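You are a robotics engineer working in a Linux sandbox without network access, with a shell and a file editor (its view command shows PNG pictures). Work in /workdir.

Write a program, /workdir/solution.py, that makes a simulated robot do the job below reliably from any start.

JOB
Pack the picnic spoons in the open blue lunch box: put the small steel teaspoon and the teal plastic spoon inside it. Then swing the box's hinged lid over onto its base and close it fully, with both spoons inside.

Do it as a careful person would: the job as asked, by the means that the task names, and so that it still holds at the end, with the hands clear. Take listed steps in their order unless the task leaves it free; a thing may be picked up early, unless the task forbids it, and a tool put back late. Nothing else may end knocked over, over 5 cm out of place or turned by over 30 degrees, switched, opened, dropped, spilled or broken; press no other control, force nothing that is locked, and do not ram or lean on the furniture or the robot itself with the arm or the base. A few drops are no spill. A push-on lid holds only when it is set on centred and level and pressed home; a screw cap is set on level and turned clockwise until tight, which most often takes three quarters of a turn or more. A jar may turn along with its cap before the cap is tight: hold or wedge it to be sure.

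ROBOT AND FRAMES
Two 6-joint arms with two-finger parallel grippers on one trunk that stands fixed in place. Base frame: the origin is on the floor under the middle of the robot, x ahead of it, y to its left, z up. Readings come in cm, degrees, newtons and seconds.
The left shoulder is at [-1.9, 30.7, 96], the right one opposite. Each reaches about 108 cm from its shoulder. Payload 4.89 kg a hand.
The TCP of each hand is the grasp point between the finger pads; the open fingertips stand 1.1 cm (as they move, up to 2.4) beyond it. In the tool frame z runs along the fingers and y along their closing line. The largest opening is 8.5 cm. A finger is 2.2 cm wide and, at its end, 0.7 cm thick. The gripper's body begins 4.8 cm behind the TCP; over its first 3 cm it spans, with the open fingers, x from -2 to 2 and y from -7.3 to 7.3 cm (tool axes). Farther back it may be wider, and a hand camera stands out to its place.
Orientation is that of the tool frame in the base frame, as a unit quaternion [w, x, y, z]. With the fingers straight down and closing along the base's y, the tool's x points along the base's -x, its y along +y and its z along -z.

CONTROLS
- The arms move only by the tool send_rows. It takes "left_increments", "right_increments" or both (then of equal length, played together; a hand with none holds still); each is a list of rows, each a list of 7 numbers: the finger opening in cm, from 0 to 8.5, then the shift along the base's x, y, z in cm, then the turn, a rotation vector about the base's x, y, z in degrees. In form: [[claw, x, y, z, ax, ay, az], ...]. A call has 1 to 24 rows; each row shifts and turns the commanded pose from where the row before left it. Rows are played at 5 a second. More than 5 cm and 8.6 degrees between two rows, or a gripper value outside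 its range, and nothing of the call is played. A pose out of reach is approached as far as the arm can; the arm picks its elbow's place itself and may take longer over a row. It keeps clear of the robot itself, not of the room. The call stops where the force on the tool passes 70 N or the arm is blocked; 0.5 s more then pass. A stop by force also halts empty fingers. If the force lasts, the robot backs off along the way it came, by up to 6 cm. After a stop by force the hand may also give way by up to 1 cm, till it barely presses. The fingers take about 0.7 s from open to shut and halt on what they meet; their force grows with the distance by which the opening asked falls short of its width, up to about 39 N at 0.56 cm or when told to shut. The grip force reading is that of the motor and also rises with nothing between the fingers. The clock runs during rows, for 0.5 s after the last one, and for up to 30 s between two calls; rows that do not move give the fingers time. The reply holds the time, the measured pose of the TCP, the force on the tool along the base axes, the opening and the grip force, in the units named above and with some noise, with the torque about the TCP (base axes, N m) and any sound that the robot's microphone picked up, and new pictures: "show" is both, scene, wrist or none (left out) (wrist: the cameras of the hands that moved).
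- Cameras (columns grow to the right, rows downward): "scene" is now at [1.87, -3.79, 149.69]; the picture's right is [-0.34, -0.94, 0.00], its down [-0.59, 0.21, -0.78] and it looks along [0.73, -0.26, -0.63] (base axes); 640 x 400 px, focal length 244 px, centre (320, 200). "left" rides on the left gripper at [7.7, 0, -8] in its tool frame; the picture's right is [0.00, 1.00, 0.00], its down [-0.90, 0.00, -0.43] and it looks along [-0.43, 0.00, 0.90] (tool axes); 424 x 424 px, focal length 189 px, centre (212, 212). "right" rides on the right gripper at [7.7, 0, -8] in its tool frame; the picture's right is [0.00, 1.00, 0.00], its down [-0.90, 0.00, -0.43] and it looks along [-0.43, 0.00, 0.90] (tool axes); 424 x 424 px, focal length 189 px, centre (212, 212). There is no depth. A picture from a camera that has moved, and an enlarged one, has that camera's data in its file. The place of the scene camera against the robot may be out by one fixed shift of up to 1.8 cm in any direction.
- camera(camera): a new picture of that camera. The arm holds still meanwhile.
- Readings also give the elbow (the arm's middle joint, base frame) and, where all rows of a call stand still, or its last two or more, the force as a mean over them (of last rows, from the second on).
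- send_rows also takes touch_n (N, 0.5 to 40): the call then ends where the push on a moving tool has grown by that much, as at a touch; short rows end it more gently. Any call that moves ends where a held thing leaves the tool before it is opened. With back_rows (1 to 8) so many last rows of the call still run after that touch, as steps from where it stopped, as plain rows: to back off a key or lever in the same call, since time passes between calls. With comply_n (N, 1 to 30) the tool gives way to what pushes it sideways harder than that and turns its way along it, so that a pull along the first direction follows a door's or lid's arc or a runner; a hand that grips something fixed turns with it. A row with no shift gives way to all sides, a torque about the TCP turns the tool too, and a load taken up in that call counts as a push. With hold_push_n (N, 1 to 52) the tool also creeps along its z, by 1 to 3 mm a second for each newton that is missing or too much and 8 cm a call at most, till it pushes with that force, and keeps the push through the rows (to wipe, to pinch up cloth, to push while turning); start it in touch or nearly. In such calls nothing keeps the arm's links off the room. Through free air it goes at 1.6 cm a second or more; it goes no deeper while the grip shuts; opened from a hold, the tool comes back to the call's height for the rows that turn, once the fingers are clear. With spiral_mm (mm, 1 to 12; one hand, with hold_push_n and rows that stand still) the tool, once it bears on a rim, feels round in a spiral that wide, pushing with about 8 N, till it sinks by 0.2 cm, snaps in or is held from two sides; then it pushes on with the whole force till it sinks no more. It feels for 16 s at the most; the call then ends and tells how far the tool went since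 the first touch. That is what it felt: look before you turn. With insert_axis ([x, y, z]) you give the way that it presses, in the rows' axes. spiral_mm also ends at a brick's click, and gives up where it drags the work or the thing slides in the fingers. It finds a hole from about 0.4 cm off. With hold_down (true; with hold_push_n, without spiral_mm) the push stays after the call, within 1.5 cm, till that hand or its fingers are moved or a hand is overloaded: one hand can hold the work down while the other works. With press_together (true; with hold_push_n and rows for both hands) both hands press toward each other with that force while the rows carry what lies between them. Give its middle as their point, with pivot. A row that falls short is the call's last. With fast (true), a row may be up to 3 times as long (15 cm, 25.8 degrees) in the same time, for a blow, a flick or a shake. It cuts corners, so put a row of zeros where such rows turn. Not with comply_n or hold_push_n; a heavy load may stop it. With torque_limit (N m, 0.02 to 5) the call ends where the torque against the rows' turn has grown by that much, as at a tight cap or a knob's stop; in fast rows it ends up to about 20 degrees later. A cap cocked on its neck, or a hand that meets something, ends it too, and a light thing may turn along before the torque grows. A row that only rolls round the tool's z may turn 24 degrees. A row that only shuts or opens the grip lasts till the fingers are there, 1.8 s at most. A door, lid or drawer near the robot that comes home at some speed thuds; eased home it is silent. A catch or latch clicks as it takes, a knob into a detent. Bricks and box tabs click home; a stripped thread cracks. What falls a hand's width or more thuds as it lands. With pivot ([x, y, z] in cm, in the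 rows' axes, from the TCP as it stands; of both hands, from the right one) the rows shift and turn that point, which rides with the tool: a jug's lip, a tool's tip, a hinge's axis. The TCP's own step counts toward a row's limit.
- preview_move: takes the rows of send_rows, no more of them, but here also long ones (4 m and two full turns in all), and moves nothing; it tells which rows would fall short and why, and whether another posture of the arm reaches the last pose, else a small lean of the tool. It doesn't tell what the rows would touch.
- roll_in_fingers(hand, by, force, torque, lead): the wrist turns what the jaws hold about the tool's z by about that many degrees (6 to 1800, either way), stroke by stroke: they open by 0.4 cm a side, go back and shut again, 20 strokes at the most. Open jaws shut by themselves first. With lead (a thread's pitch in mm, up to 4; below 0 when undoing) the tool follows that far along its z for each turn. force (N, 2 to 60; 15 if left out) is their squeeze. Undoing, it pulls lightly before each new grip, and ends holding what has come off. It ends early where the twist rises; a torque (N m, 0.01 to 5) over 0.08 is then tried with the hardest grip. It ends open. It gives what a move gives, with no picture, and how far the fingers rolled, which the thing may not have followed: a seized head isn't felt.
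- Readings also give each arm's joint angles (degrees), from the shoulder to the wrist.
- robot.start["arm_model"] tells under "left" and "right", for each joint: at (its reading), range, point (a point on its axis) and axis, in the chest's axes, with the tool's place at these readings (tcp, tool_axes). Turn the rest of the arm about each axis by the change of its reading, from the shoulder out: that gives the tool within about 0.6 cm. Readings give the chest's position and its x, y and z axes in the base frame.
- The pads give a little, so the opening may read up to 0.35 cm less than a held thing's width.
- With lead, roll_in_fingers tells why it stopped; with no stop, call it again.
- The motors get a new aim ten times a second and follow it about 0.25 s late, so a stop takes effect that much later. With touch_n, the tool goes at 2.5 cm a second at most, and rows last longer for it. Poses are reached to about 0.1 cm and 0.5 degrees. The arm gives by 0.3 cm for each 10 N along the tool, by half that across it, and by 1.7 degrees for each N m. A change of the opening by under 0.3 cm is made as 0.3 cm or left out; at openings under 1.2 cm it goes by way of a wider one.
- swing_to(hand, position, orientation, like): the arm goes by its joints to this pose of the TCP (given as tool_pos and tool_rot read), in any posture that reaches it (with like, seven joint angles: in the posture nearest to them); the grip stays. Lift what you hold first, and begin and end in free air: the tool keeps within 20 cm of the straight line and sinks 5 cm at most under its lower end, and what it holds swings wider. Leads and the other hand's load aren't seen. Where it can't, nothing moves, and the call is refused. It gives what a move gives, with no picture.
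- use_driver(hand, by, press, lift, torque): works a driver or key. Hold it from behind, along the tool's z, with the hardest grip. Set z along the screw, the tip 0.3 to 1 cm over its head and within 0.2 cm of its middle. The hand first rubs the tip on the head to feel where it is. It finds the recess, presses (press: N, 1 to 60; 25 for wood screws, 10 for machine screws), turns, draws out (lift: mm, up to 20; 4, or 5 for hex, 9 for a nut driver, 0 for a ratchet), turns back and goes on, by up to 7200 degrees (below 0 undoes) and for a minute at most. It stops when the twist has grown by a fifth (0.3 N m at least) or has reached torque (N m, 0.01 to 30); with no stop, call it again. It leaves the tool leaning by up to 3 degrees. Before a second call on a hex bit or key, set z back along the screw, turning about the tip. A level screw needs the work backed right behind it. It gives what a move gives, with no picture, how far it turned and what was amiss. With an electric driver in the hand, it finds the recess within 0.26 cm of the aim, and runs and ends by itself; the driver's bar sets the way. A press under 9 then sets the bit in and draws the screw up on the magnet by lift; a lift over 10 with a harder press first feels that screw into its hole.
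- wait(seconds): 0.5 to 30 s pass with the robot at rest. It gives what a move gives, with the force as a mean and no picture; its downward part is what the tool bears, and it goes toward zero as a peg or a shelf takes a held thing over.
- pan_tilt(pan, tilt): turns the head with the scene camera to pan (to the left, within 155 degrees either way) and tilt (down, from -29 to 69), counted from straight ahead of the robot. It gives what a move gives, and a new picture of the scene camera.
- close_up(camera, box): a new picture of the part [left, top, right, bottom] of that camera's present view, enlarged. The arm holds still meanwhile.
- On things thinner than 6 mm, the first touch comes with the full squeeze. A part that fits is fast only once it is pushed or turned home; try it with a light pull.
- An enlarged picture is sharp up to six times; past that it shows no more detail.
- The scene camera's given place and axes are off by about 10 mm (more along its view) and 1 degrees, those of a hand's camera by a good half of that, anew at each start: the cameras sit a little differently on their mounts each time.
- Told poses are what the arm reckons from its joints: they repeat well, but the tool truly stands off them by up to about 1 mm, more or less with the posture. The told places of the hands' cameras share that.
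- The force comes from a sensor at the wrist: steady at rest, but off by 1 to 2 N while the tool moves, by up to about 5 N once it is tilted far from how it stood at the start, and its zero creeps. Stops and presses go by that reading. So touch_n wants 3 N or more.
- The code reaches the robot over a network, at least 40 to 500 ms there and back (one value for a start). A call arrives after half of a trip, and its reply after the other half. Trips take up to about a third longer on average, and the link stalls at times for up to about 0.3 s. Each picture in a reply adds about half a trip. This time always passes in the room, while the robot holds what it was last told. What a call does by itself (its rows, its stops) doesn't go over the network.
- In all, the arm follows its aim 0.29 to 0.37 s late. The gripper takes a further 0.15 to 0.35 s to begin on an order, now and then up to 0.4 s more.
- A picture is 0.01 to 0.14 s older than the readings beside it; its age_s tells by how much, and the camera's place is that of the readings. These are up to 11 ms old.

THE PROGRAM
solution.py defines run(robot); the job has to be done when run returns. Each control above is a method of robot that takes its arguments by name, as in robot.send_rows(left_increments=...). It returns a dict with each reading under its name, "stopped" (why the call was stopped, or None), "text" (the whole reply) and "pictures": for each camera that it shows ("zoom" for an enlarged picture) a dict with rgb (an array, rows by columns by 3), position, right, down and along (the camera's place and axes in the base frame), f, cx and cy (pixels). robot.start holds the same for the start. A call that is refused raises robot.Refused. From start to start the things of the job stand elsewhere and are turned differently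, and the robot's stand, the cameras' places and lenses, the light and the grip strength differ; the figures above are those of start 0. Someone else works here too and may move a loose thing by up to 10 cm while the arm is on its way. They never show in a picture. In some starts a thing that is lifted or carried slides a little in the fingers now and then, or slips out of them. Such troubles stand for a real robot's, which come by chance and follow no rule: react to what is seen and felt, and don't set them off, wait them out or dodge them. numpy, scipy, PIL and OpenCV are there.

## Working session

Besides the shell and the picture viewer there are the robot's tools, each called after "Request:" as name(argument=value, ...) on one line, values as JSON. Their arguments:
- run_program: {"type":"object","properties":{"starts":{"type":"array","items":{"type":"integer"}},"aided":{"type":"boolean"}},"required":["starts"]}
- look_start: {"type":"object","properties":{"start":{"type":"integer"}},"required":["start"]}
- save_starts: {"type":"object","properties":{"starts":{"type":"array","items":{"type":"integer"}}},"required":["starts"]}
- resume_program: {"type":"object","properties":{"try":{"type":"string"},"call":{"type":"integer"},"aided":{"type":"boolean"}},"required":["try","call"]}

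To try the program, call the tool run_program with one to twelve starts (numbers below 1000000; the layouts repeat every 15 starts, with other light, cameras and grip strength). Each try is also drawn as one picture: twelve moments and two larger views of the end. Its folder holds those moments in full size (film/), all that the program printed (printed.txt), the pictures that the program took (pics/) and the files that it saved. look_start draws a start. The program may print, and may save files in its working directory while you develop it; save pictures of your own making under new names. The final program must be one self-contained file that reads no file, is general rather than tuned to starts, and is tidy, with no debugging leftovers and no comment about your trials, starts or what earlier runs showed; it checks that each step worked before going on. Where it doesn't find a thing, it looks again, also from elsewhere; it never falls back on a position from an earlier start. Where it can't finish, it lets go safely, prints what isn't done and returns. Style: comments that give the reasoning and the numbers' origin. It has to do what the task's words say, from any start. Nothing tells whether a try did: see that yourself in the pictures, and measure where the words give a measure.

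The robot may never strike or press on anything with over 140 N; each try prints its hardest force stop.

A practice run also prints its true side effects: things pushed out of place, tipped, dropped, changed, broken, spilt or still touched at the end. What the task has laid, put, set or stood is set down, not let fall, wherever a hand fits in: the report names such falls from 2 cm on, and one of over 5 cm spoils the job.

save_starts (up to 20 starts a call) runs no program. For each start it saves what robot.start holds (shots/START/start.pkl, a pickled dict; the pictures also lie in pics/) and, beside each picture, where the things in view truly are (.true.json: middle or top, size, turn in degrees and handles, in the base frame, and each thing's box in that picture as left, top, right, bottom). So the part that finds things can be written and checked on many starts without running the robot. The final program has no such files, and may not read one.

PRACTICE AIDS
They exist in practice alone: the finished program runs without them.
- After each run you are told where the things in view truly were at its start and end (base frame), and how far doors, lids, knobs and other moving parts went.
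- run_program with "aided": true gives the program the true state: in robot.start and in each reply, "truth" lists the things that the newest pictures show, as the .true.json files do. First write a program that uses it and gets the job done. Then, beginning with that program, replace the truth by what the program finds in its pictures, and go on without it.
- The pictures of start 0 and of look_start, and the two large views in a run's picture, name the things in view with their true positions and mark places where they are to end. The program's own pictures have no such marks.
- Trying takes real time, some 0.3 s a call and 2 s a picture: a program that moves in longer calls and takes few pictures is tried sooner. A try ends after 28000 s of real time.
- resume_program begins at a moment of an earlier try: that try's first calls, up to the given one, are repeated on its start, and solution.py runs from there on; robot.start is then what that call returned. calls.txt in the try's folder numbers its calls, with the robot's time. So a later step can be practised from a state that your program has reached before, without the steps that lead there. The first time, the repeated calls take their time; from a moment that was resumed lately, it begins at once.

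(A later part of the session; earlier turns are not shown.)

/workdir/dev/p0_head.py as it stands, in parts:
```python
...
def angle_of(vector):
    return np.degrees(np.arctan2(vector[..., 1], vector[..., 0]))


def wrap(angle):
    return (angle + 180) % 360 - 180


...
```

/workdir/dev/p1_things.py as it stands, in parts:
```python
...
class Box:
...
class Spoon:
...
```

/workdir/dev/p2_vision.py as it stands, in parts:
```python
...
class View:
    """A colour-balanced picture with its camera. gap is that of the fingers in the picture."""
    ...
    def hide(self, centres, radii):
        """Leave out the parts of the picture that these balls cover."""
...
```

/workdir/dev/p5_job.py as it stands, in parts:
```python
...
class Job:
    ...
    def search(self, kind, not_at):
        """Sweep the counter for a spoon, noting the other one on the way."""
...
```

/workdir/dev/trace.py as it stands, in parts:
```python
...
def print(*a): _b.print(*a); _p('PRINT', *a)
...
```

View /workdir/runs/009_start1/film.png

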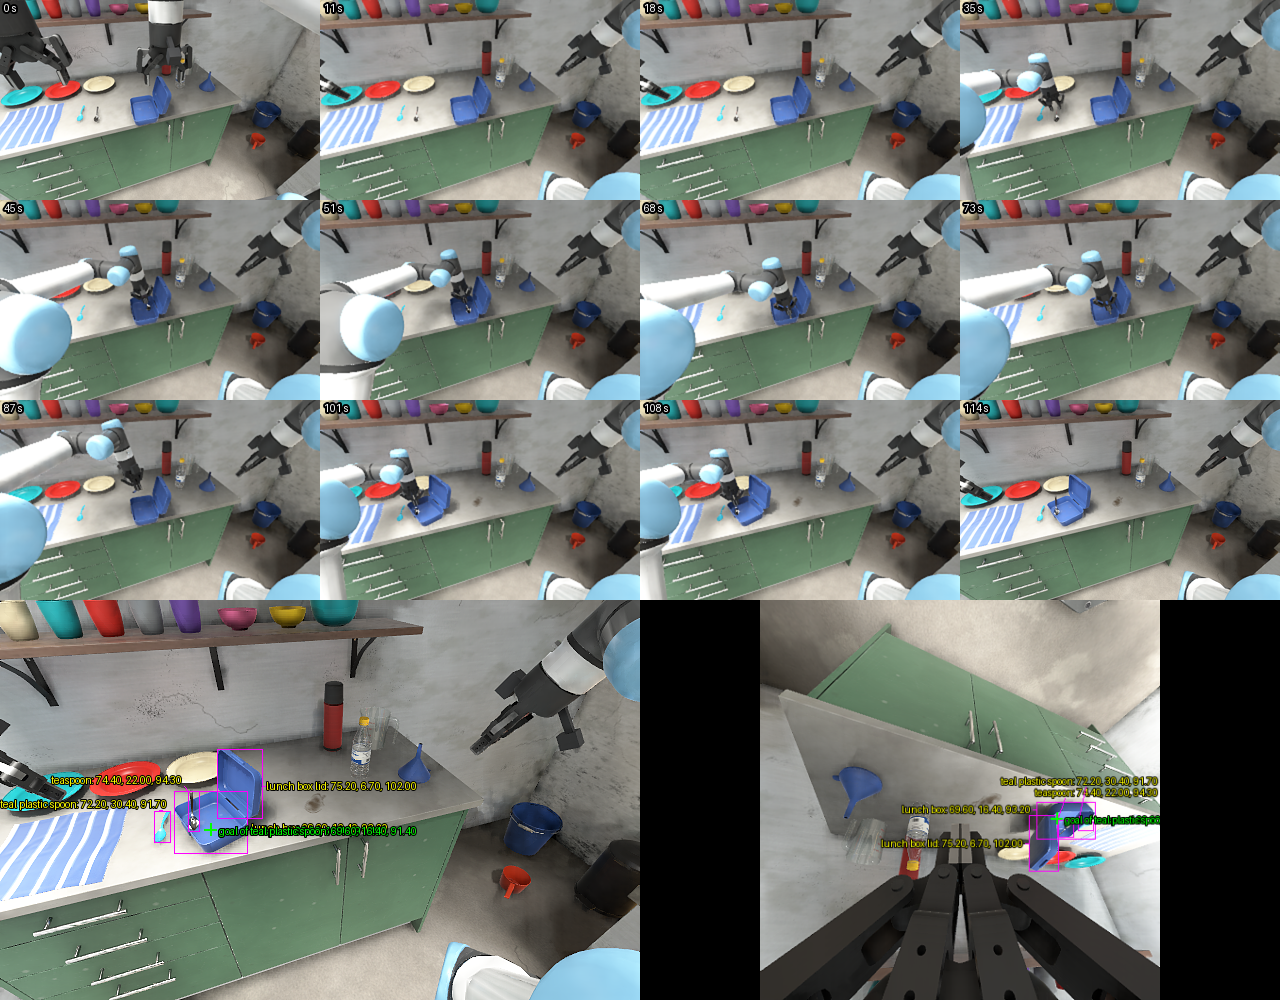

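```bash
cd /workdir; ls runs/009_start1/pics | head -30; for s in 2 3 5 6 7; do echo "== $s"; grep -B3 -A1 "measure_hold" runs/009_start$s/trace.txt | cut -c1-150 | grep -v "lunch box\|camera left$\|^--" ; done
```

```text
000_left.json
000_left.png
000_right.json
000_right.png
000_scene.json
000_scene.png
002_left.json
002_left.png
006_right.json
006_right.png
011_left.json
011_left.png
012_right.json
012_right.png
014_right.json
014_right.png
018_left.json
018_left.png
021_left.json
021_left.png
031_left.json
031_left.png
032_right.json
032_right.png
035_left.json
035_left.png
036_left.json
036_left.png
037_right.json
037_right.png
== 2
      #34 t58.5 r n11 [80.36, -22.54, 99.14] Fz -0.3 gap 0.72  
        TRUE teaspoon [81.8, -22.8, 97.3] -23.0 14
      #35 camera right
  measure_hold -> None right at-1.5 f180 p0 0 h=91.00
      #74 t140.8 r n12 [81.47, -27.1, 99.23] Fz 0.8 gap 0.84  
        TRUE teal plastic spoon [80.0, -26.9, 97.4] 157.0 12
      #75 camera right
  measure_hold -> None right at-2.2 f180 p0 1 h=91.00
      #80 t148.6 r n9 [82.03, -27.3, 99.11] Fz 0.4 gap 0.84  
        TRUE teal plastic spoon [80.6, -27.1, 97.3] 157.0 12
      #81 camera right
  measure_hold -> None right at-2.3 f180 p0 1 h=91.00
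      #87 t161.7 r n9 [78.02, -25.59, 99.26] Fz 0.4 gap 0.84  
        TRUE teal plastic spoon [79.2, -26.5, 97.4] -23.0 13
      #88 camera right
  measure_hold -> None right at-2.2 f180 p0 1 h=91.00
== 3
      #46 t93.7 r n16 [75.82, -20.7, 99.15] Fz 1.2 gap 0.76  
        TRUE teaspoon [75.1, -19.3, 97.4] 107.0 30
      #47 camera right
  measure_hold -> None right at-1.5 f180 p0 0 h=90.98
      #84 t171.6 r n20 [79.19, -16.93, 99.1] Fz 0.8 gap 0.84  
        TRUE teal plastic spoon [79.8, -18.2, 97.3] -77.0 7
      #85 camera right
  measure_hold -> None right at-1.5 f180 p0 1 h=90.98
== 5
== 6
      #35 t57.2 r n1 [74.89, -18.52, 99.04] Fz -1.4 gap 0.75  
        TRUE teaspoon [73.1, -18.4, 97.4] 166.0 18
      #36 camera right
  measure_hold -> None right at-4.4 f180 p0 0 h=90.86
        TRUE teal plastic spoon [75.2, -13.3, 97.3] -15.0 7
        TRUE teal plastic spoon [75.1, -13.3, 97.2] -15.0 7
  measure_hold -> None left at-2.4 f180 p10 1 h=90.86
== 7
```

```bash
cd /workdir; for s in 4 5; do echo "== $s"; cut -c1-150 runs/009_start$s/trace.txt | grep -v "lunch boxT\|mount_error" | sed -n '14,$p'; done
```

```text
== 4
    find_box box[100.4  42.   83.6] -10.3 lid 103 0.49 0.4s
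      #11 t13.2 l n2 [45.03, 32.01, 127.99] Fz 0.0 gap 0.0  
      #12 t14.3 r n2 [45.06, -42.04, 127.99] Fz -1.7 gap 0.0  
      #13 camera left
      #14 camera right
    find_box box[ 92.5 -13.5  90.8] -99.9 lid 106 0.94 0.3s
    find_front_edge [78.6  0.  90.8] [ 1.  -0.1  0. ] 0.0s
    find_bottle [101.3 -49.7 111.8] 0.0s
view_box t 14.3
      #15 t18.7 r n15 [81.03, -9.33, 128.73] Fz -1.1 gap 0.0  
        TRUE lunch box [92.3, -13.2, 93.1] -11.0 0
      #16 camera right
    find_box box[ 92.4 -13.6  91.1] -101.1 lid 107 0.98 0.0s
pack t 18.7
search t 18.7
      #17 t22.7 r n15 [44.99, -41.96, 123.96] Fz -1.0 gap 0.0  
      #18 t25.9 l n12 [82.3, 12.09, 126.41] Fz 0.3 gap 0.0  
      #19 camera left
    find_spoon teal[86.9 21.3 91.5] -6 s=0.97 1.2s
    find_spoon stee[92.   4.  91.5] -102 s=0.87 1.2s
free_spots t 25.9
      #20 t31.9 l n12 [44.89, 32.02, 123.98] Fz -0.1 gap 0.0  
      #21 t35.6 r n15 [84.13, -6.36, 121.26] Fz -0.9 gap 0.0  
      #22 camera right
  choose_move -> None None  0 h=90.75
      #23 t39.9 r n15 [45.02, -41.98, 123.91] Fz -0.7 gap 0.0  
      #24 t43.7 l n15 [89.91, 6.94, 110.86] Fz 0.2 gap 0.0  
      #25 camera left
    find_spoon stee[92.3  4.  91.5] -101 s=0.82 0.8s
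PRINT Stopped: no hand can take the steel teaspoon where it lies.
      #26 t48.4 l n15 [45.03, 32.05, 124.04] Fz 0.0 gap 0.0  
PRINT Not done: the steel teaspoon is not in the box; the teal spoon is not in the box; the lid is not shut.
== 5
    find_box box[75.6 53.2 80.9] -55.4 lid 108 0.47 0.4s
      #11 t15.2 l n2 [45.01, 32.02, 127.98] Fz -0.3 gap 0.0  
      #12 t16.4 r n2 [45.0, -41.98, 128.03] Fz 2.6 gap 0.0  
      #13 camera left
      #14 camera right
    find_box box[ 89.8 -17.4  91. ] -125.2 lid 103 0.93 0.3s
    find_front_edge [59.6  0.  91. ] [1.  0.1 0. ] 0.0s
    find_bottle [ 89.7 -43.1 112. ] 0.0s
view_box t 16.4
      #15 t21.7 r n12 [83.3, -16.11, 130.12] Fz 2.2 gap 0.0  
        TRUE lunch box [89.5, -17.3, 93.1] -35.0 0
      #16 camera right
    find_box box[ 89.6 -17.5  91.1] -125.0 lid 106 0.98 0.0s
pack t 21.7
search t 21.7
      #17 t26.3 r n12 [45.15, -41.97, 123.91] Fz 1.6 gap 0.0  
      #18 t29.0 l n9 [65.89, 18.91, 127.74] Fz 0.0 gap 0.0  
      #19 camera left
    find_spoon teal[69.3 22.6 91.7] 165 s=0.95 1.3s
    find_spoon stee[78.6  6.9 91.7] -36 s=0.63 1.2s
  choose_move -> move 18 right at-1.5 f180 p0 r-4,12 None  0 h=90.97
      #20 t34.9 l n9 [45.04, 31.97, 123.92] Fz -0.1 gap 0.0  
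      #21 t40.0 r n21 [73.26, 9.46, 105.59] Fz 0.1 gap 0.0  
      #22 camera right
    find_spoon stee[78.7  6.5 91.7] -34 s=0.87 0.8s
pick t 40.0
      #23 t42.8 r n1 [73.27, 9.46, 105.6] Fz 0.0 gap 3.19  
      #24 t44.4 r n3 [77.07, 6.73, 103.49] Fz 0.3 gap 3.19  
      #25 t46.1 r n4 [77.32, 7.26, 95.54] Fz 0.4 gap 3.19  
      #26 t48.9 r n13 [77.32, 7.28, 93.48] Fz 1.0 gap 3.19 STOP stopped in row 10 (right hand): the force on the tool changed by as much as 
      #27 t50.0 r n1 [77.31, 7.27, 93.57] Fz 0.6 gap 3.19  
      #28 t51.6 r n1 [77.31, 7.27, 93.56] Fz 0.4 gap 0.72  
        TRUE teaspoon [78.4, 6.6, 91.7] -35.0 1
      #29 t53.5 r n6 [77.21, 7.1, 98.65] Fz 0.1 gap 0.0 STOP stopped in row 6 (right hand): the held thing left the tool; the commanded  
        TRUE teaspoon [77.8, 7.1, 91.7] -33.0 18
PRINT Trying again: the steel teaspoon is not in the fingers.
      #30 t56.4 r n10 [84.16, -15.49, 110.17] Fz 0.6 gap 0.0  
      #31 camera right
    find_box box[ 89.7 -17.3  91.1] -125.0 lid 105 0.99 0.1s
    find_spoon stee[ 82.3 -19.9  92.2] 142 s=0.73 0.8s
    find_spoon teal[ 76.7 -18.5  92.2] 0 s=0.00 0.6s
  take_stock -> None  0 h=90.93
pack t 56.4
  choose_move -> None None  0 h=90.93
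      #32 t60.2 r n3 [76.52, -12.28, 109.43] Fz 0.3 gap 0.0  
      #33 camera right
    find_spoon stee[ 81.4 -12.2  92. ] -122 s=0.68 0.8s
  choose_move -> None None  0 h=90.93
      #34 t63.2 r n3 [76.93, -9.03, 110.92] Fz 0.0 gap 0.0  
      #35 camera right
    find_spoon stee[ 81.3 -12.3  92. ] -122 s=0.67 0.8s
PRINT Stopped: no hand can take the steel teaspoon where it lies.
      #36 t69.5 r n21 [44.9, -42.06, 123.9] Fz 2.6 gap 0.0  
PRINT Not done: the steel teaspoon is not in the box; the teal spoon is not in the box; the lid is not shut.
```

```bash
cd /workdir; echo == 2; cut -c1-150 runs/009_start2/trace.txt | grep -v "lunch boxT\|mount_error\|camera " | sed -n '/#69 /,$p'; echo == 7; cut -c1-150 runs/009_start7/trace.txt | grep -v "lunch boxT\|mount_error\|camera " | sed -n '12,$p'
```

```text
== 2
      #69 t131.5 r n6 [63.91, -2.43, 99.15] Fz -0.5 gap 0.84  
        TRUE teal plastic spoon [62.9, -1.4, 97.3] 132.0 0
put_in_box t 131.5
        TRUE teal plastic spoon [62.9, -1.4, 97.2] 132.0 0
    find_box box[64.3 55.  91. ] 91.4 lid 104 0.65 0.7s
view_box t 131.5
      #72 t137.1 r n15 [78.61, -26.85, 124.9] Fz 0.2 gap 0.84  
        TRUE teal plastic spoon [78.7, -25.4, 123.1] 102.0 12
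    find_box box[ 80.7 -25.   91.2] -112.5 lid 105 0.96 0.0s
  box_has_moved -> True right at-1.5 f180 p0 1 h=91.00
      #74 t140.8 r n12 [81.47, -27.1, 99.23] Fz 0.8 gap 0.84  
        TRUE teal plastic spoon [80.0, -26.9, 97.4] 157.0 12
  measure_hold -> None right at-2.2 f180 p0 1 h=91.00
    find_box box[ 89.2 -32.9  91. ] -169.1 lid 105 0.64 0.6s
view_box t 140.8
      #78 t145.4 r n9 [80.42, -25.97, 125.35] Fz 0.1 gap 0.84  
        TRUE teal plastic spoon [79.9, -24.7, 123.4] 127.0 12
    find_box box[ 80.6 -25.   91.2] -112.6 lid 105 0.96 0.0s
  box_has_moved -> True right at-2.2 f180 p0 1 h=91.00
      #80 t148.6 r n9 [82.03, -27.3, 99.11] Fz 0.4 gap 0.84  
        TRUE teal plastic spoon [80.6, -27.1, 97.3] 157.0 12
  measure_hold -> None right at-2.3 f180 p0 1 h=91.00
    find_box box[ 94.6 -33.1  91.1] -126.1 lid 99 1.00 0.1s
view_box t 148.6
      #84 t152.7 r n9 [80.29, -26.01, 125.38] Fz -0.3 gap 0.84  
        TRUE teal plastic spoon [79.8, -24.8, 123.4] 127.0 12
    find_box box[ 80.7 -25.   91.2] -112.4 lid 105 0.95 0.0s
  box_has_moved -> True right at-2.3 f180 p0 1 h=91.00
      #86 t158.9 r n24 [78.63, -25.73, 106.39] Fz -0.1 gap 0.84  
        TRUE teal plastic spoon [78.9, -27.4, 104.7] -80.0 7
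      #87 t161.7 r n9 [78.02, -25.59, 99.26] Fz 0.4 gap 0.84  
        TRUE teal plastic spoon [79.2, -26.5, 97.4] -23.0 13
  measure_hold -> None right at-2.2 f180 p0 1 h=91.00
    find_box box[ 86.5 -24.5  91.1] -39.8 lid 107 0.87 0.7s
  box_has_moved -> True right at-2.2 f180 p0 1 h=91.00
PRINT Stopped: the right hand has no clear way.
      #91 t170.1 r n24 [78.03, -25.59, 93.98] Fz 1.8 gap 0.84 STOP stopped in row 21 (right hand): the force on the tool changed by as much as 
        TRUE teal plastic spoon [79.2, -26.5, 92.1] -23.0 13
      #92 t171.7 r n1 [78.02, -25.58, 94.11] Fz 3.1 gap 2.15  
        TRUE teaspoon [81.9, -22.1, 92.1] -23.0 13
        TRUE teal plastic spoon [79.4, -26.0, 92.1] -23.0 0
        TRUE lunch box lid [85.3, -14.2, 102.0] 105.0 None
        TRUE lunch box [80.9, -24.5, 93.2] -23.0 0
      #93 t173.4 r n4 [77.99, -25.59, 100.58] Fz -0.4 gap 2.15  
        TRUE lunch box [80.9, -24.5, 93.1] -23.0 0
      #94 t179.2 r n24 [48.55, -39.85, 122.92] Fz 0.5 gap 2.15  
      #95 t180.6 r n2 [45.03, -42.01, 123.88] Fz 0.6 gap 2.15  
PRINT Not done: the teal spoon is not in the box; the lid is not shut.
== 7
    find_bottle [ 87.  -46.1 112.3] 0.0s
view_box t 11.3
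      #11 t14.9 r n6 [61.29, -27.7, 129.32] Fz -0.2 gap 0.0  
        TRUE lunch box [71.3, -19.0, 93.1] 64.0 0
    find_box box[ 71.5 -18.9  91.1] -26.2 lid 106 0.96 0.0s
pack t 14.9
search t 14.9
      #13 t17.1 r n6 [44.91, -41.97, 123.98] Fz 0.8 gap 0.0  
      #14 t19.7 l n9 [67.23, 22.67, 127.17] Fz 0.6 gap 0.0  
    find_spoon teal[72.6 22.5 92. ] 106 s=0.91 1.2s
    find_spoon stee[58.9 33.3 92. ] -92 s=0.72 1.2s
  choose_move -> move 23 left at-1.5 f180 p10 r0,0 None  0 h=91.33
      #16 t26.9 l n18 [59.2, 41.45, 104.7] Fz 0.2 gap 0.0  
    find_spoon stee[59.3 34.6 92. ] 94 s=0.39 0.8s
search t 26.9
      #18 t30.6 l n9 [77.99, 22.43, 122.54] Fz -0.1 gap 0.0  
    find_spoon stee[81.4  1.7 92. ] 166 s=0.79 1.3s
  choose_move -> move 20 right at-1.5 f180 p-10 r0,-12 None  0 h=91.33
      #20 t37.4 l n21 [45.0, 32.11, 124.02] Fz 0.6 gap 0.0  
      #21 t41.2 r n15 [84.49, -1.24, 106.66] Fz 0.1 gap 0.0  
    find_spoon stee[81.8  1.2 92. ] 165 s=0.96 0.8s
pick t 41.2
      #23 t44.4 r n1 [84.64, -1.29, 106.51] Fz 0.0 gap 3.19  
      #24 t45.8 r n3 [81.58, 1.24, 103.82] Fz 0.2 gap 3.19  
      #25 t47.5 r n5 [82.9, 0.93, 95.89] Fz 0.8 gap 3.19  
      #26 t50.4 r n13 [82.9, 0.93, 93.48] Fz 1.3 gap 3.19 STOP stopped in row 11 (right hand): the force on the tool changed by as much as 
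      #27 t51.3 r n1 [82.94, 0.93, 93.56] Fz 0.3 gap 3.19  
      #28 t52.9 r n1 [82.94, 0.93, 93.56] Fz 0.4 gap 0.76  
        TRUE teaspoon [81.8, 1.2, 91.7] 165.0 0
      #29 t54.7 r n6 [82.37, 1.07, 99.11] Fz 0.0 gap 0.0 STOP stopped in row 6 (right hand): the held thing left the tool; the commanded  
        TRUE teaspoon [83.1, 0.8, 91.7] 175.0 13
PRINT Trying again: the steel teaspoon is not in the fingers.
      #30 t57.0 r n7 [76.79, -17.55, 110.16] Fz -0.4 gap 0.0  
    find_box box[ 71.4 -18.9  91.1] -26.2 lid 106 0.99 0.1s
    find_spoon stee[ 64.1 -17.1  92.2] -111 s=0.46 0.8s
    find_spoon teal[ 58.6 -25.9  92.2] 0 s=0.00 0.6s
  take_stock -> None  0 h=90.93
pack t 57.0
  choose_move -> None None  0 h=90.93
      #32 t60.5 r n3 [68.49, -20.11, 106.35] Fz -0.4 gap 0.0  
    find_spoon stee[ 65.2 -27.   91.6] 152 s=0.48 0.8s
  choose_move -> None None  0 h=90.93
      #34 t63.2 r n3 [68.02, -26.27, 106.47] Fz -0.2 gap 0.0  
    find_spoon stee[ 62.3 -15.3  92. ] -117 s=0.42 0.8s
  choose_move -> None None  0 h=90.93
      #36 t68.6 r n16 [55.52, -7.45, 108.61] Fz 1.6 gap 0.0  
    find_spoon stee[ 69.1 -23.   91.6] 76 s=0.24 0.8s
search t 68.6
      #38 t73.4 r n15 [45.03, -41.97, 124.13] Fz 0.5 gap 0.0  
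      #39 t76.0 l n9 [67.48, 22.54, 126.79] Fz 0.4 gap 0.0  
    find_spoon stee[59.  33.  91.6] -92 s=0.64 1.2s
free_spots t 76.0
      #41 t79.2 l n3 [67.35, 17.56, 126.82] Fz 0.4 gap 0.0  
  choose_move -> move 10 left at-1.5 f180 p0 r0,0 [70.   7.6 91.6]  0 h=90.93
      #43 t84.3 l n18 [59.24, 38.88, 105.57] Fz 0.3 gap 0.0  
    find_spoon stee[59.1 35.1 91.6] 94 s=0.43 0.8s
free_spots t 84.3
      #45 t88.3 l n9 [75.63, 22.88, 120.3] Fz 0.2 gap 0.0  
  choose_move -> move 12 left at-1.5 f180 p0 r0,4 [81.9 -3.3 91.6]  0 h=90.93
      #47 t94.6 l n24 [61.27, 28.67, 107.17] Fz 0.0 gap 0.0  
      #48 t95.9 l n3 [59.47, 29.41, 105.51] Fz 0.2 gap 0.0  
    find_spoon stee[59.1 40.6 91.6] 93 s=0.43 0.8s
free_spots t 95.9
      #50 t99.9 l n9 [71.9, 9.62, 123.26] Fz 0.0 gap 0.0  
  choose_move -> move 15 left at-1.5 f180 p0 r0,0 [69.8  7.4 91.6]  0 h=90.93
      #52 t103.2 l n9 [59.47, 34.8, 105.5] Fz 0.2 gap 0.0  
    find_spoon stee[59.2 38.  91.6] -90 s=0.39 0.8s
PRINT Trying again: the steel teaspoon was not found.
      #54 t107.3 l n12 [44.95, 31.98, 123.95] Fz 0.3 gap 0.0  
      #55 t110.7 r n12 [75.88, -16.42, 116.12] Fz 0.2 gap 0.0  
    find_box box[ 71.5 -18.9  91.1] -26.6 lid 107 0.98 0.0s
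    find_spoon stee[ 69.3 -10.3  92.2] -129 s=0.47 0.8s
    find_spoon teal[ 58.5 -25.9  92.2] 0 s=0.00 0.6s
  take_stock -> None  0 h=90.93
pack t 110.7
  choose_move -> None None  0 h=90.93
      #57 t116.9 r n18 [69.16, -15.67, 111.13] Fz 0.1 gap 0.0  
    find_spoon stee[82.9  0.4 92. ] 175 s=0.88 0.8s
  choose_move -> move 22 right at-1.5 f180 p-10 r0,-12 None  0 h=90.93
      #59 t121.9 r n15 [86.07, -1.59, 106.66] Fz 0.3 gap 0.0  
    find_spoon stee[83.2  0.8 91.6] 175 s=0.93 0.8s
pick t 121.9
      #61 t124.4 r n1 [86.08, -1.62, 106.64] Fz 0.5 gap 3.19  
      #62 t125.8 r n3 [83.0, 0.81, 103.33] Fz 0.7 gap 3.19  
      #63 t127.3 r n4 [84.33, 0.69, 95.53] Fz 0.9 gap 3.19  
        TRUE teaspoon [81.0, 8.5, 91.7] 176.0 18
      #64 t129.8 r n10 [84.35, 0.69, 93.5] Fz 1.4 gap 3.19 STOP stopped in row 10 (right hand): the force on the tool changed by as much as 
        TRUE teaspoon [80.8, 9.0, 91.7] 177.0 0
      #65 t130.8 r n1 [84.35, 0.68, 93.55] Fz 0.4 gap 3.19  
      #66 t132.3 r n1 [84.35, 0.68, 93.56] Fz 0.7 gap 0.0  
      #67 t133.9 r n1 [84.35, 0.68, 93.56] Fz 0.5 gap 3.19  
      #68 t135.8 r n6 [82.86, 0.83, 103.42] Fz 0.2 gap 3.19  
PRINT Trying again: the fingers missed the steel teaspoon.
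      #69 t138.1 r n6 [76.52, -16.55, 110.26] Fz -0.4 gap 3.19  
    find_box box[ 71.4 -18.9  91.1] -26.0 lid 105 0.99 0.0s
    find_spoon stee[ 63.9 -17.3  92.2] -111 s=0.47 0.7s
    find_spoon teal[ 58.6 -26.1  92.2] 0 s=0.00 0.6s
  take_stock -> None  0 h=90.93
pack t 138.1
  choose_move -> None None  0 h=90.93
      #71 t141.5 r n3 [70.76, -19.53, 110.49] Fz -0.5 gap 3.19  
    find_spoon stee[ 65.9 -27.1  91.6] 149 s=0.52 0.7s
  choose_move -> None None  0 h=90.93
      #73 t147.8 r n21 [63.88, -35.11, 104.12] Fz -0.7 gap 3.19  
    find_spoon stee[ 59.7 -21.2  92. ] -119 s=0.70 0.7s
  choose_move -> None None  0 h=90.93
      #75 t151.1 r n7 [50.16, -24.88, 103.13] Fz 1.9 gap 3.19  
    find_spoon stee[ 63.1 -31.   91.6] 132 s=0.49 0.8s
  choose_move -> move 51 right at-1.5 f0 p0 r-16,12 None  0 h=90.93
      #77 t158.0 r n24 [54.1, -30.48, 110.33] Fz -0.1 gap 3.19  
      #78 t162.5 r n19 [58.0, -29.3, 110.49] Fz 0.3 gap 3.19  
    find_spoon stee[ 64.3 -19.5  91.6] -115 s=0.59 0.8s
  choose_move -> None None  0 h=90.93
      #80 t168.2 r n18 [68.38, -15.91, 110.59] Fz -0.3 gap 3.19  
    find_spoon stee[ 64.  -19.4  92. ] -117 s=0.57 0.8s
PRINT Stopped: no hand can take the steel teaspoon where it lies.
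      #82 t172.4 r n11 [45.01, -41.9, 123.95] Fz 0.5 gap 3.19  
PRINT Not done: the steel teaspoon is not in the box; the teal spoon is not in the box; the lid is not shut.
```

```bash
cd /workdir; cat dev/mos.py; cat runs/009_start1/pics/035_left.json | head -c 900; echo; ls runs/009_start7/pics/*.png | xargs -n1 basename | tr '\n' ' '; echo; ls runs/009_start5/pics/*.png | xargs -n1 basename | tr '\n' ' '; echo; grep -n camera runs/009_start1/calls.txt | head -20; ls runs/009_start1
```

```text
import sys
from PIL import Image
# usage: mos.py out cols height files...
out,cols,h=sys.argv[1],int(sys.argv[2]),int(sys.argv[3])
ims=[Image.open(f).convert('RGB') for f in sys.argv[4:]]
ims=[i.resize((int(i.width*h/i.height),h),Image.LANCZOS) if i.height!=h else i for i in ims]
rows=[ims[i:i+cols] for i in range(0,len(ims),cols)]
W=max(sum(i.width for i in r) for r in rows)
m=Image.new('RGB',(W,h*len(rows)))
for j,r in enumerate(rows):
    x=0
    for i in r: m.paste(i,(x,j*h)); x+=i.width
m.save(out)
{"position": [59.51, -5.89, 107.08], "right": [-0.115, 0.9718, -0.2057], "down": [0.888, 0.1934, 0.4172], "along": [0.4453, -0.1347, -0.8853], "f": 189.3, "cx": 212.0, "cy": 212.0, "age_s": 0.024}
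000_left.png 000_right.png 000_scene.png 002_left.png 006_right.png 010_left.png 011_right.png 014_right.png 017_left.png 020_left.png 022_left.png 026_right.png 038_right.png 040_right.png 043_right.png 046_right.png 050_left.png 052_left.png 055_left.png 057_left.png 061_left.png 064_left.png 066_left.png 070_right.png 073_right.png 075_right.png 087_right.png 090_right.png 092_right.png 095_right.png 099_right.png 101_right.png 
000_left.png 000_right.png 000_scene.png 002_left.png 006_right.png 011_left.png 012_right.png 016_left.png 017_right.png 020_right.png 024_left.png 029_right.png 040_right.png 043_right.png 046_right.png 
2:2 2.6 s camera
5:5 7.8 s camera
9:9 12.0 s camera
10:10 12.2 s camera
12:12 15.6 s camera
15:15 22.0 s camera
17:17 29.1 s camera
25:25 41.8 s camera
26:26 42.1 s camera
28:28 45.6 s camera
29:29 45.9 s camera
30:30 46.1 s camera
37:37 62.9 s camera
38:38 63.2 s camera
39:39 63.4 s camera
45:45 72.8 s camera
46:46 73.1 s camera
47:47 73.4 s camera
50:50 80.9 s camera
51:51 81.2 s camera
calls.txt
film
film.png
pics
printed.txt
solution.py
trace.txt
```

```bash
cd /workdir; python3 dev/mos.py v/a.png 4 424 runs/009_start1/pics/035_left.png runs/009_start1/pics/036_left.png runs/009_start1/pics/037_right.png runs/009_start5/pics/040_right.png runs/009_start5/pics/043_right.png runs/009_start7/pics/017_left.png runs/009_start7/pics/020_left.png runs/009_start7/pics/038_right.png runs/009_start5/pics/011_left.png runs/009_start5/pics/012_right.png runs/009_start4/pics/01[0-2]_*.png
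```

```text
(no output)
```

View /workdir/v/a.png

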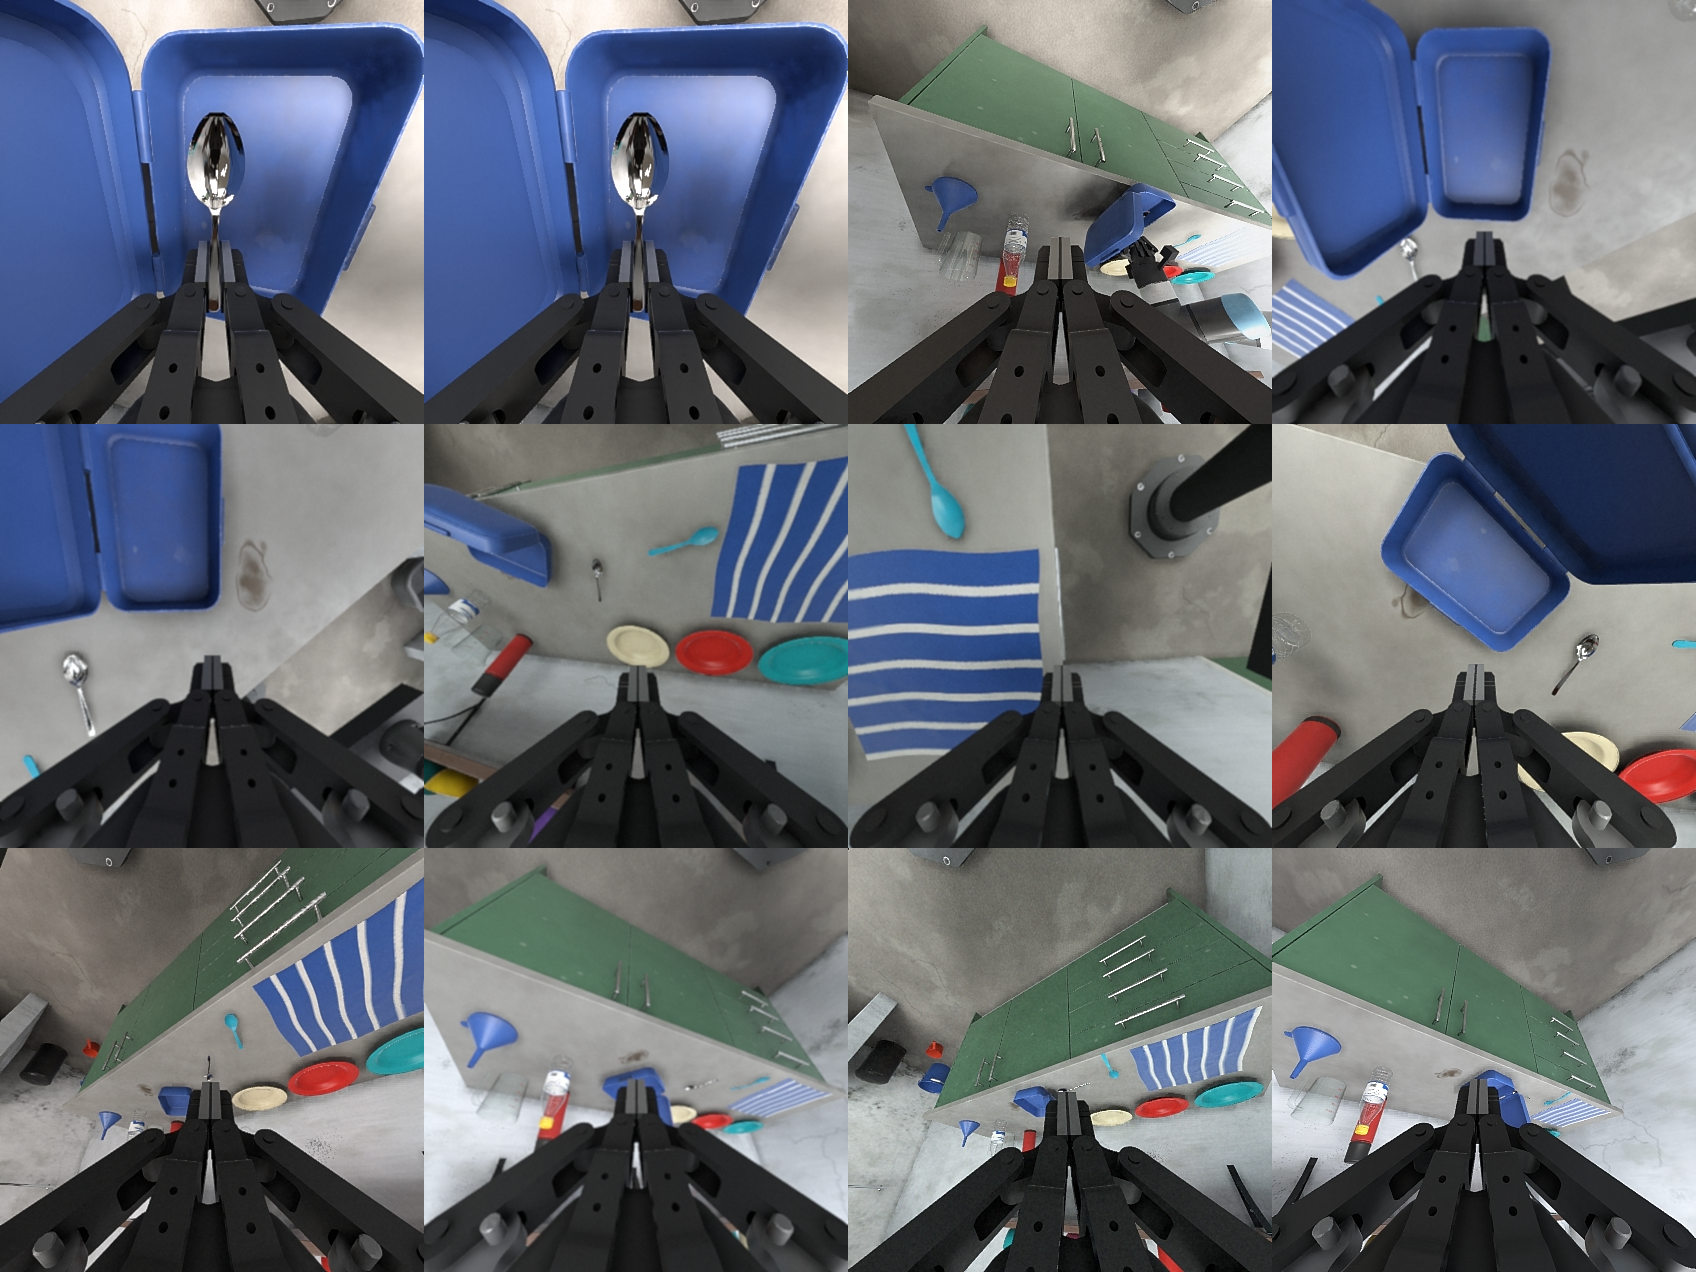

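```bash
cd /workdir/dev; cat > ds.py <<'EOF'
"""Dataset of hand views with truth, rebuilt from run folders."""
import re, glob, json, os, pickle, numpy as np
from PIL import Image
src=''.join(open(f'/workdir/dev/{p}').read() for p in ('p0_head.py','p1_things.py','p2_vision.py','p3_arm.py','p4_plan.py','p5_job.py'))
import types, sys
S=types.ModuleType('S'); sys.modules['S']=S; exec(compile(src,'S','exec'),S.__dict__)
num=r'-?\d+\.?\d*(?:e-?\d+)?'
def nums(s): return [float(x) for x in re.findall(num,s)]
def load_run(d):
    if os.path.exists(d+'/views.pkl'):
        out=[]
        with open(d+'/views.pkl','rb') as f:
            while True:
                try: out.append(pickle.load(f))
                except EOFError: break
        for r in out: r['run']=os.path.basename(d)
        return out
    pics=[p for p in sorted(glob.glob(d+'/pics/*.png')) if not os.path.basename(p).startswith('000')]
    L=open(d+'/trace.txt').read().split('\n')
    truth={}; mount={}; gap={'left':8.5,'right':8.5}; out=[]; k=0; step=''; edge=None; cur=None
    for l in L:
        m=re.match(r'\s+#(\d+) (.*)',l)
        if m:
            if cur is not None: cur['truth']=dict(truth); cur=None
            if m[2].startswith('camera'):
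                h=m[2].split()[1]; p=pics[k]; k+=1; assert h in p,(p,l)
                j=json.load(open(p[:-3]+'json')); pic={a:np.array(b) if isinstance(b,list) else b for a,b in j.items()}
                pic['rgb']=np.array(Image.open(p).convert('RGB'))
                R=np.array([pic['right'],pic['down'],pic['along']]).T@S.CAMERA_AXES
                last=h
                if h in mount:
                    cur=dict(run=os.path.basename(d),n=int(m[1]),hand=h,pic=pic,shift=R@mount[h],gap=gap[h],R=R,tcp=pic['position']-R@S.CAMERA_AT,step=step,file=p,other=None,held=0.3<gap[h]<1.5)
                    out.append(cur)
            else:
                h='left' if ' l n' in l else 'right'; gap[h]=float(re.search(r'gap (\S+)',l)[1])
        elif 'mount_error' in l: mount[last]=np.array(nums(l)[:3])
        elif 'find_front_edge' in l and 'None' not in l: edge=nums(l)
        elif 'TRUE' in l:
            name=l.split('TRUE ')[1].split(' [')[0]; truth[name]=nums(l)
        elif l and l[0]!=' ': step=l.split()[0]
    for r in out:
        r.setdefault('truth',dict(truth)); r['edge']=edge
    return out
def view(r):
    v=S.View(r['pic'],r['shift'],r['gap'])
    if r['other'] is not None: v.hide(*r['other'])
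    return v
def true_box(r):
    t=r['truth'].get('lunch box') or r['truth'].get('lunch boxT')
    if t is None: return None
    lid=r['truth'].get('lunch box lid')
    return S.Box(np.array([t[0],t[1],91.0]),t[3]-90,lid[3] if lid else 105)
def true_spoon(r,kind):
    t=r['truth'].get('teaspoon' if kind is S.STEEL else 'teal plastic spoon')
    return None if t is None else S.Spoon(kind,np.array(t[:3]),t[3])
def load(pattern): return [r for d in sorted(glob.glob('/workdir/runs/'+pattern)) for r in load_run(d)]
EOF
cat > t1.py <<'EOF'
from ds import *
D=load('00[89]_*'); print(len(D))
for r in D:
    if r['held']:
        for kind in (S.STEEL,S.TEAL):
            sp=true_spoon(r,kind)
            if sp and np.linalg.norm(sp.middle-r['tcp'])<5:
                print(r['run'],r['n'],kind.name[:4],np.round((sp.middle-r['tcp'])@r['R'],1),round(S.wrap(sp.yaw-S.angle_of(r['R'][:,0]))))
import pickle
for s in range(15):
    st=pickle.load(open(f'/workdir/shots/{s}/start.pkl','rb'))
print([ (r['run'],r['edge']) for r in D if r['n']==9])
EOF
python3 t1.py; cat tp.py | head -40
```

```text
184
008_start0 27 stee [1.5 0.1 1.7] -1
008_start0 29 stee [ 1. -0.  2.] 2
008_start0 31 stee [ 1. -0.  2.] 2
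008_start0 61 teal [1.7 0.  1.7] -1
008_start0 63 teal [1.4 0.1 1.7] -3
008_start0 65 teal [1.4 0.1 1.7] -2
009_start1 25 stee [1.3 0.1 1.8] -1
009_start1 28 stee [1.2 0.1 1.7] -1
009_start1 29 stee [1.2 0.1 1.7] -1
009_start1 37 stee [1.1 0.1 2.4] -5
009_start1 38 stee [1.1 0.  2.4] -5
009_start1 45 stee [1.1 0.  2.5] -4
009_start1 46 stee [1.1 0.1 2.5] -4
009_start1 50 stee [1.  0.1 2.5] 5
009_start1 51 stee [1.  0.2 2.5] 5
009_start1 55 stee [0.9 0.1 2.7] -6
009_start1 56 stee [ 0.9 -0.   2.6] -6
009_start2 31 stee [1.4 0.1 1.8] 0
009_start2 33 stee [1.3 0.  1.7] 0
009_start2 35 stee [1.4 0.1 1.8] 0
009_start2 37 stee [1.4 0.1 1.7] 0
009_start2 71 teal [ 1.4 -0.   1.9] 0
009_start2 73 teal [1.3 0.1 1.8] 0
009_start2 75 teal [1.4 0.1 1.8] 0
009_start2 77 teal [1.4 0.1 1.8] 0
009_start2 79 teal [1.4 0.1 1.8] 0
009_start2 81 teal [1.3 0.1 1.8] 0
009_start2 83 teal [1.3 0.1 1.8] 0
009_start2 85 teal [ 1.3 -0.   1.8] 0
009_start2 88 teal [1.4 0.  1.8] 0
009_start2 90 teal [1.4 0.  1.9] 0
009_start3 45 stee [ 1.5 -0.   1.6] 2
009_start3 47 stee [1.5 0.1 1.7] 2
009_start3 49 stee [1.5 0.1 1.7] 2
009_start3 83 teal [1.3 0.1 1.8] 0
009_start3 85 teal [1.3 0.  1.8] -1
009_start3 87 teal [1.3 0.  1.8] -1
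009_start6 31 stee [ 1.6 -0.   1.6] 1
009_start6 33 stee [1.6 0.  1.7] 1
009_start6 36 stee [1.7 0.1 1.6] 1
009_start6 38 stee [1.7 0.1 1.6] 1
009_start6 68 teal [1.6 0.  2.3] 0
009_start6 71 teal [1.5 0.2 2.3] 2
009_start6 74 teal [1.6 0.1 2.3] 2
009_start6 75 teal [1.6 0.1 2.2] 2
[('008_start0', [54.5, 0.0, 90.9, 1.0, 0.1, 0.0, 0.0]), ('009_start1', [56.1, 0.0, 91.2, 1.0, 0.1, 0.0, 0.0]), ('009_start2', [52.9, 0.0, 90.7, 1.0, 0.0, 0.0, 0.0]), ('009_start3', [65.3, 0.0, 91.0, 1.0, 0.1, 0.0, 0.0]), ('009_start4', [78.6, 0.0, 90.8, 1.0, -0.1, 0.0, 0.0]), ('009_start5', [59.6, 0.0, 91.0, 1.0, 0.1, 0.0, 0.0]), ('009_start6', [53.4, 0.0, 91.8, 1.0, 0.0, 0.0, 0.0]), ('009_start7', [60.2, 0.0, 91.3, 1.0, 0.0, 0.0, 0.0])]
import time,json,pickle,sys
exec(''.join(open(f).read() for f in('p0_head.py','p1_things.py','p2_vision.py','p3_arm.py','p4_plan.py')))
np.set_printoptions(precision=0,suppress=True)
E={0:(53.5,2.9),1:(56.7,7),2:(52.7,1.8),3:(57.4,4.9),4:(76,3),5:(58.9,4.3),6:(53.7,2.1),7:(60.4,1.6),8:(53.8,-1.3),9:(58.3,6.5),10:(55.2,-.3),11:(58.7,3.8),12:(72,0),13:(56.6,-1.2),14:(55.6,-3.1)}
def layout(s):
    T={t['name']:t for t in json.load(open(f'../shots/{s}/pics/000_scene.true.json'))['things']}
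    lid=T['lunch box lid']; piv=np.array(lid['pivot']); fr=unit((piv-lid['centre'])*[1,1,0])
    o=piv+7*fr; o[2]=91
    room=Room(np.array([E[s][0],0,91]),heading(E[s][1]),91.,Box(o,float(angle_of(fr))),np.array(T['lid']['centre']) if 'lid' in T else None)
    return room,[Spoon(k,np.array(T[n]['centre']),T[n]['yaw']) for k,n in((STEEL,'teaspoon'),(TEAL,'teal plastic spoon'))]
if __name__=='__main__':
  S=pickle.load(open('../shots/0/start.pkl','rb')); 
  class R: start=S
  A=Arms(R); print(A.pose('left'),A.balls('left')[0][-1],S['left_elbow'],A.balls('right')[0][-1],S['right_elbow'])
  for s in range(15):
    room,sp=layout(s); P=Planner(room); t=time.process_time(); out=f'{s}:'
    for x in sp:
        m=P.into_box(x)
        out+=f' | {m.cost:.0f} {m.grasp.hand[0]} at{m.grasp.at} f{m.grasp.flip} p{m.grasp.pitch} r{m.pick_roll},{m.place_roll}' if m else ' | none'
    h,ps=P.lid_swing(); h2,p=P.lid_press(PARKED)
    print(out,'| lid',h[0],ps[1][3:],'press',h2[0],p[3:],round(time.process_time()-t,1))
```

```bash
cd /workdir/dev; cat > t2.py <<'EOF'
import json,numpy as np
for s in range(15):
    T={}
    for c in ('scene','left','right'):
        T.update({t['name']:t for t in json.load(open(f'../shots/{s}/pics/000_{c}.true.json'))['things']})
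    print(s,[(n[:8],t.get('centre'),t.get('yaw')) for n,t in T.items() if 'drawer' in n or 'door' in n or 'bottle' in n or 'cloth' in n][:5])
print(T.keys()); print([t for n,t in T.items() if 'drawer' in n][:1])
EOF
python3 t2.py; cd ..; python3 dev/mos.py v/a.png 4 424 $(ls runs/009_start3/pics/*.png | sed -n 6,9p) $(ls runs/009_start4/pics/*.png | sed -n 8,11p); grep -m3 find_ runs/009_start3/trace.txt
```

```text
0 []
1 []
2 []
3 []
4 []
5 []
6 []
7 []
8 []
9 []
10 []
11 [('water bo', [88.2, -35.7, 101.6], -177.0)]
12 []
13 []
14 []
dict_keys(['teaspoon', 'lunch box', 'teal plastic spoon', 'lunch box lid', 'lid'])
[]
    find_box box[ 77.6 -18.9  91. ] 12.7 lid 105 0.91 0.4s
    find_front_edge [65.3  0.  91. ] [1.  0.1 0. ] 0.0s
    find_bottle [ 95.8 -41.9 112. ] 0.0s
```

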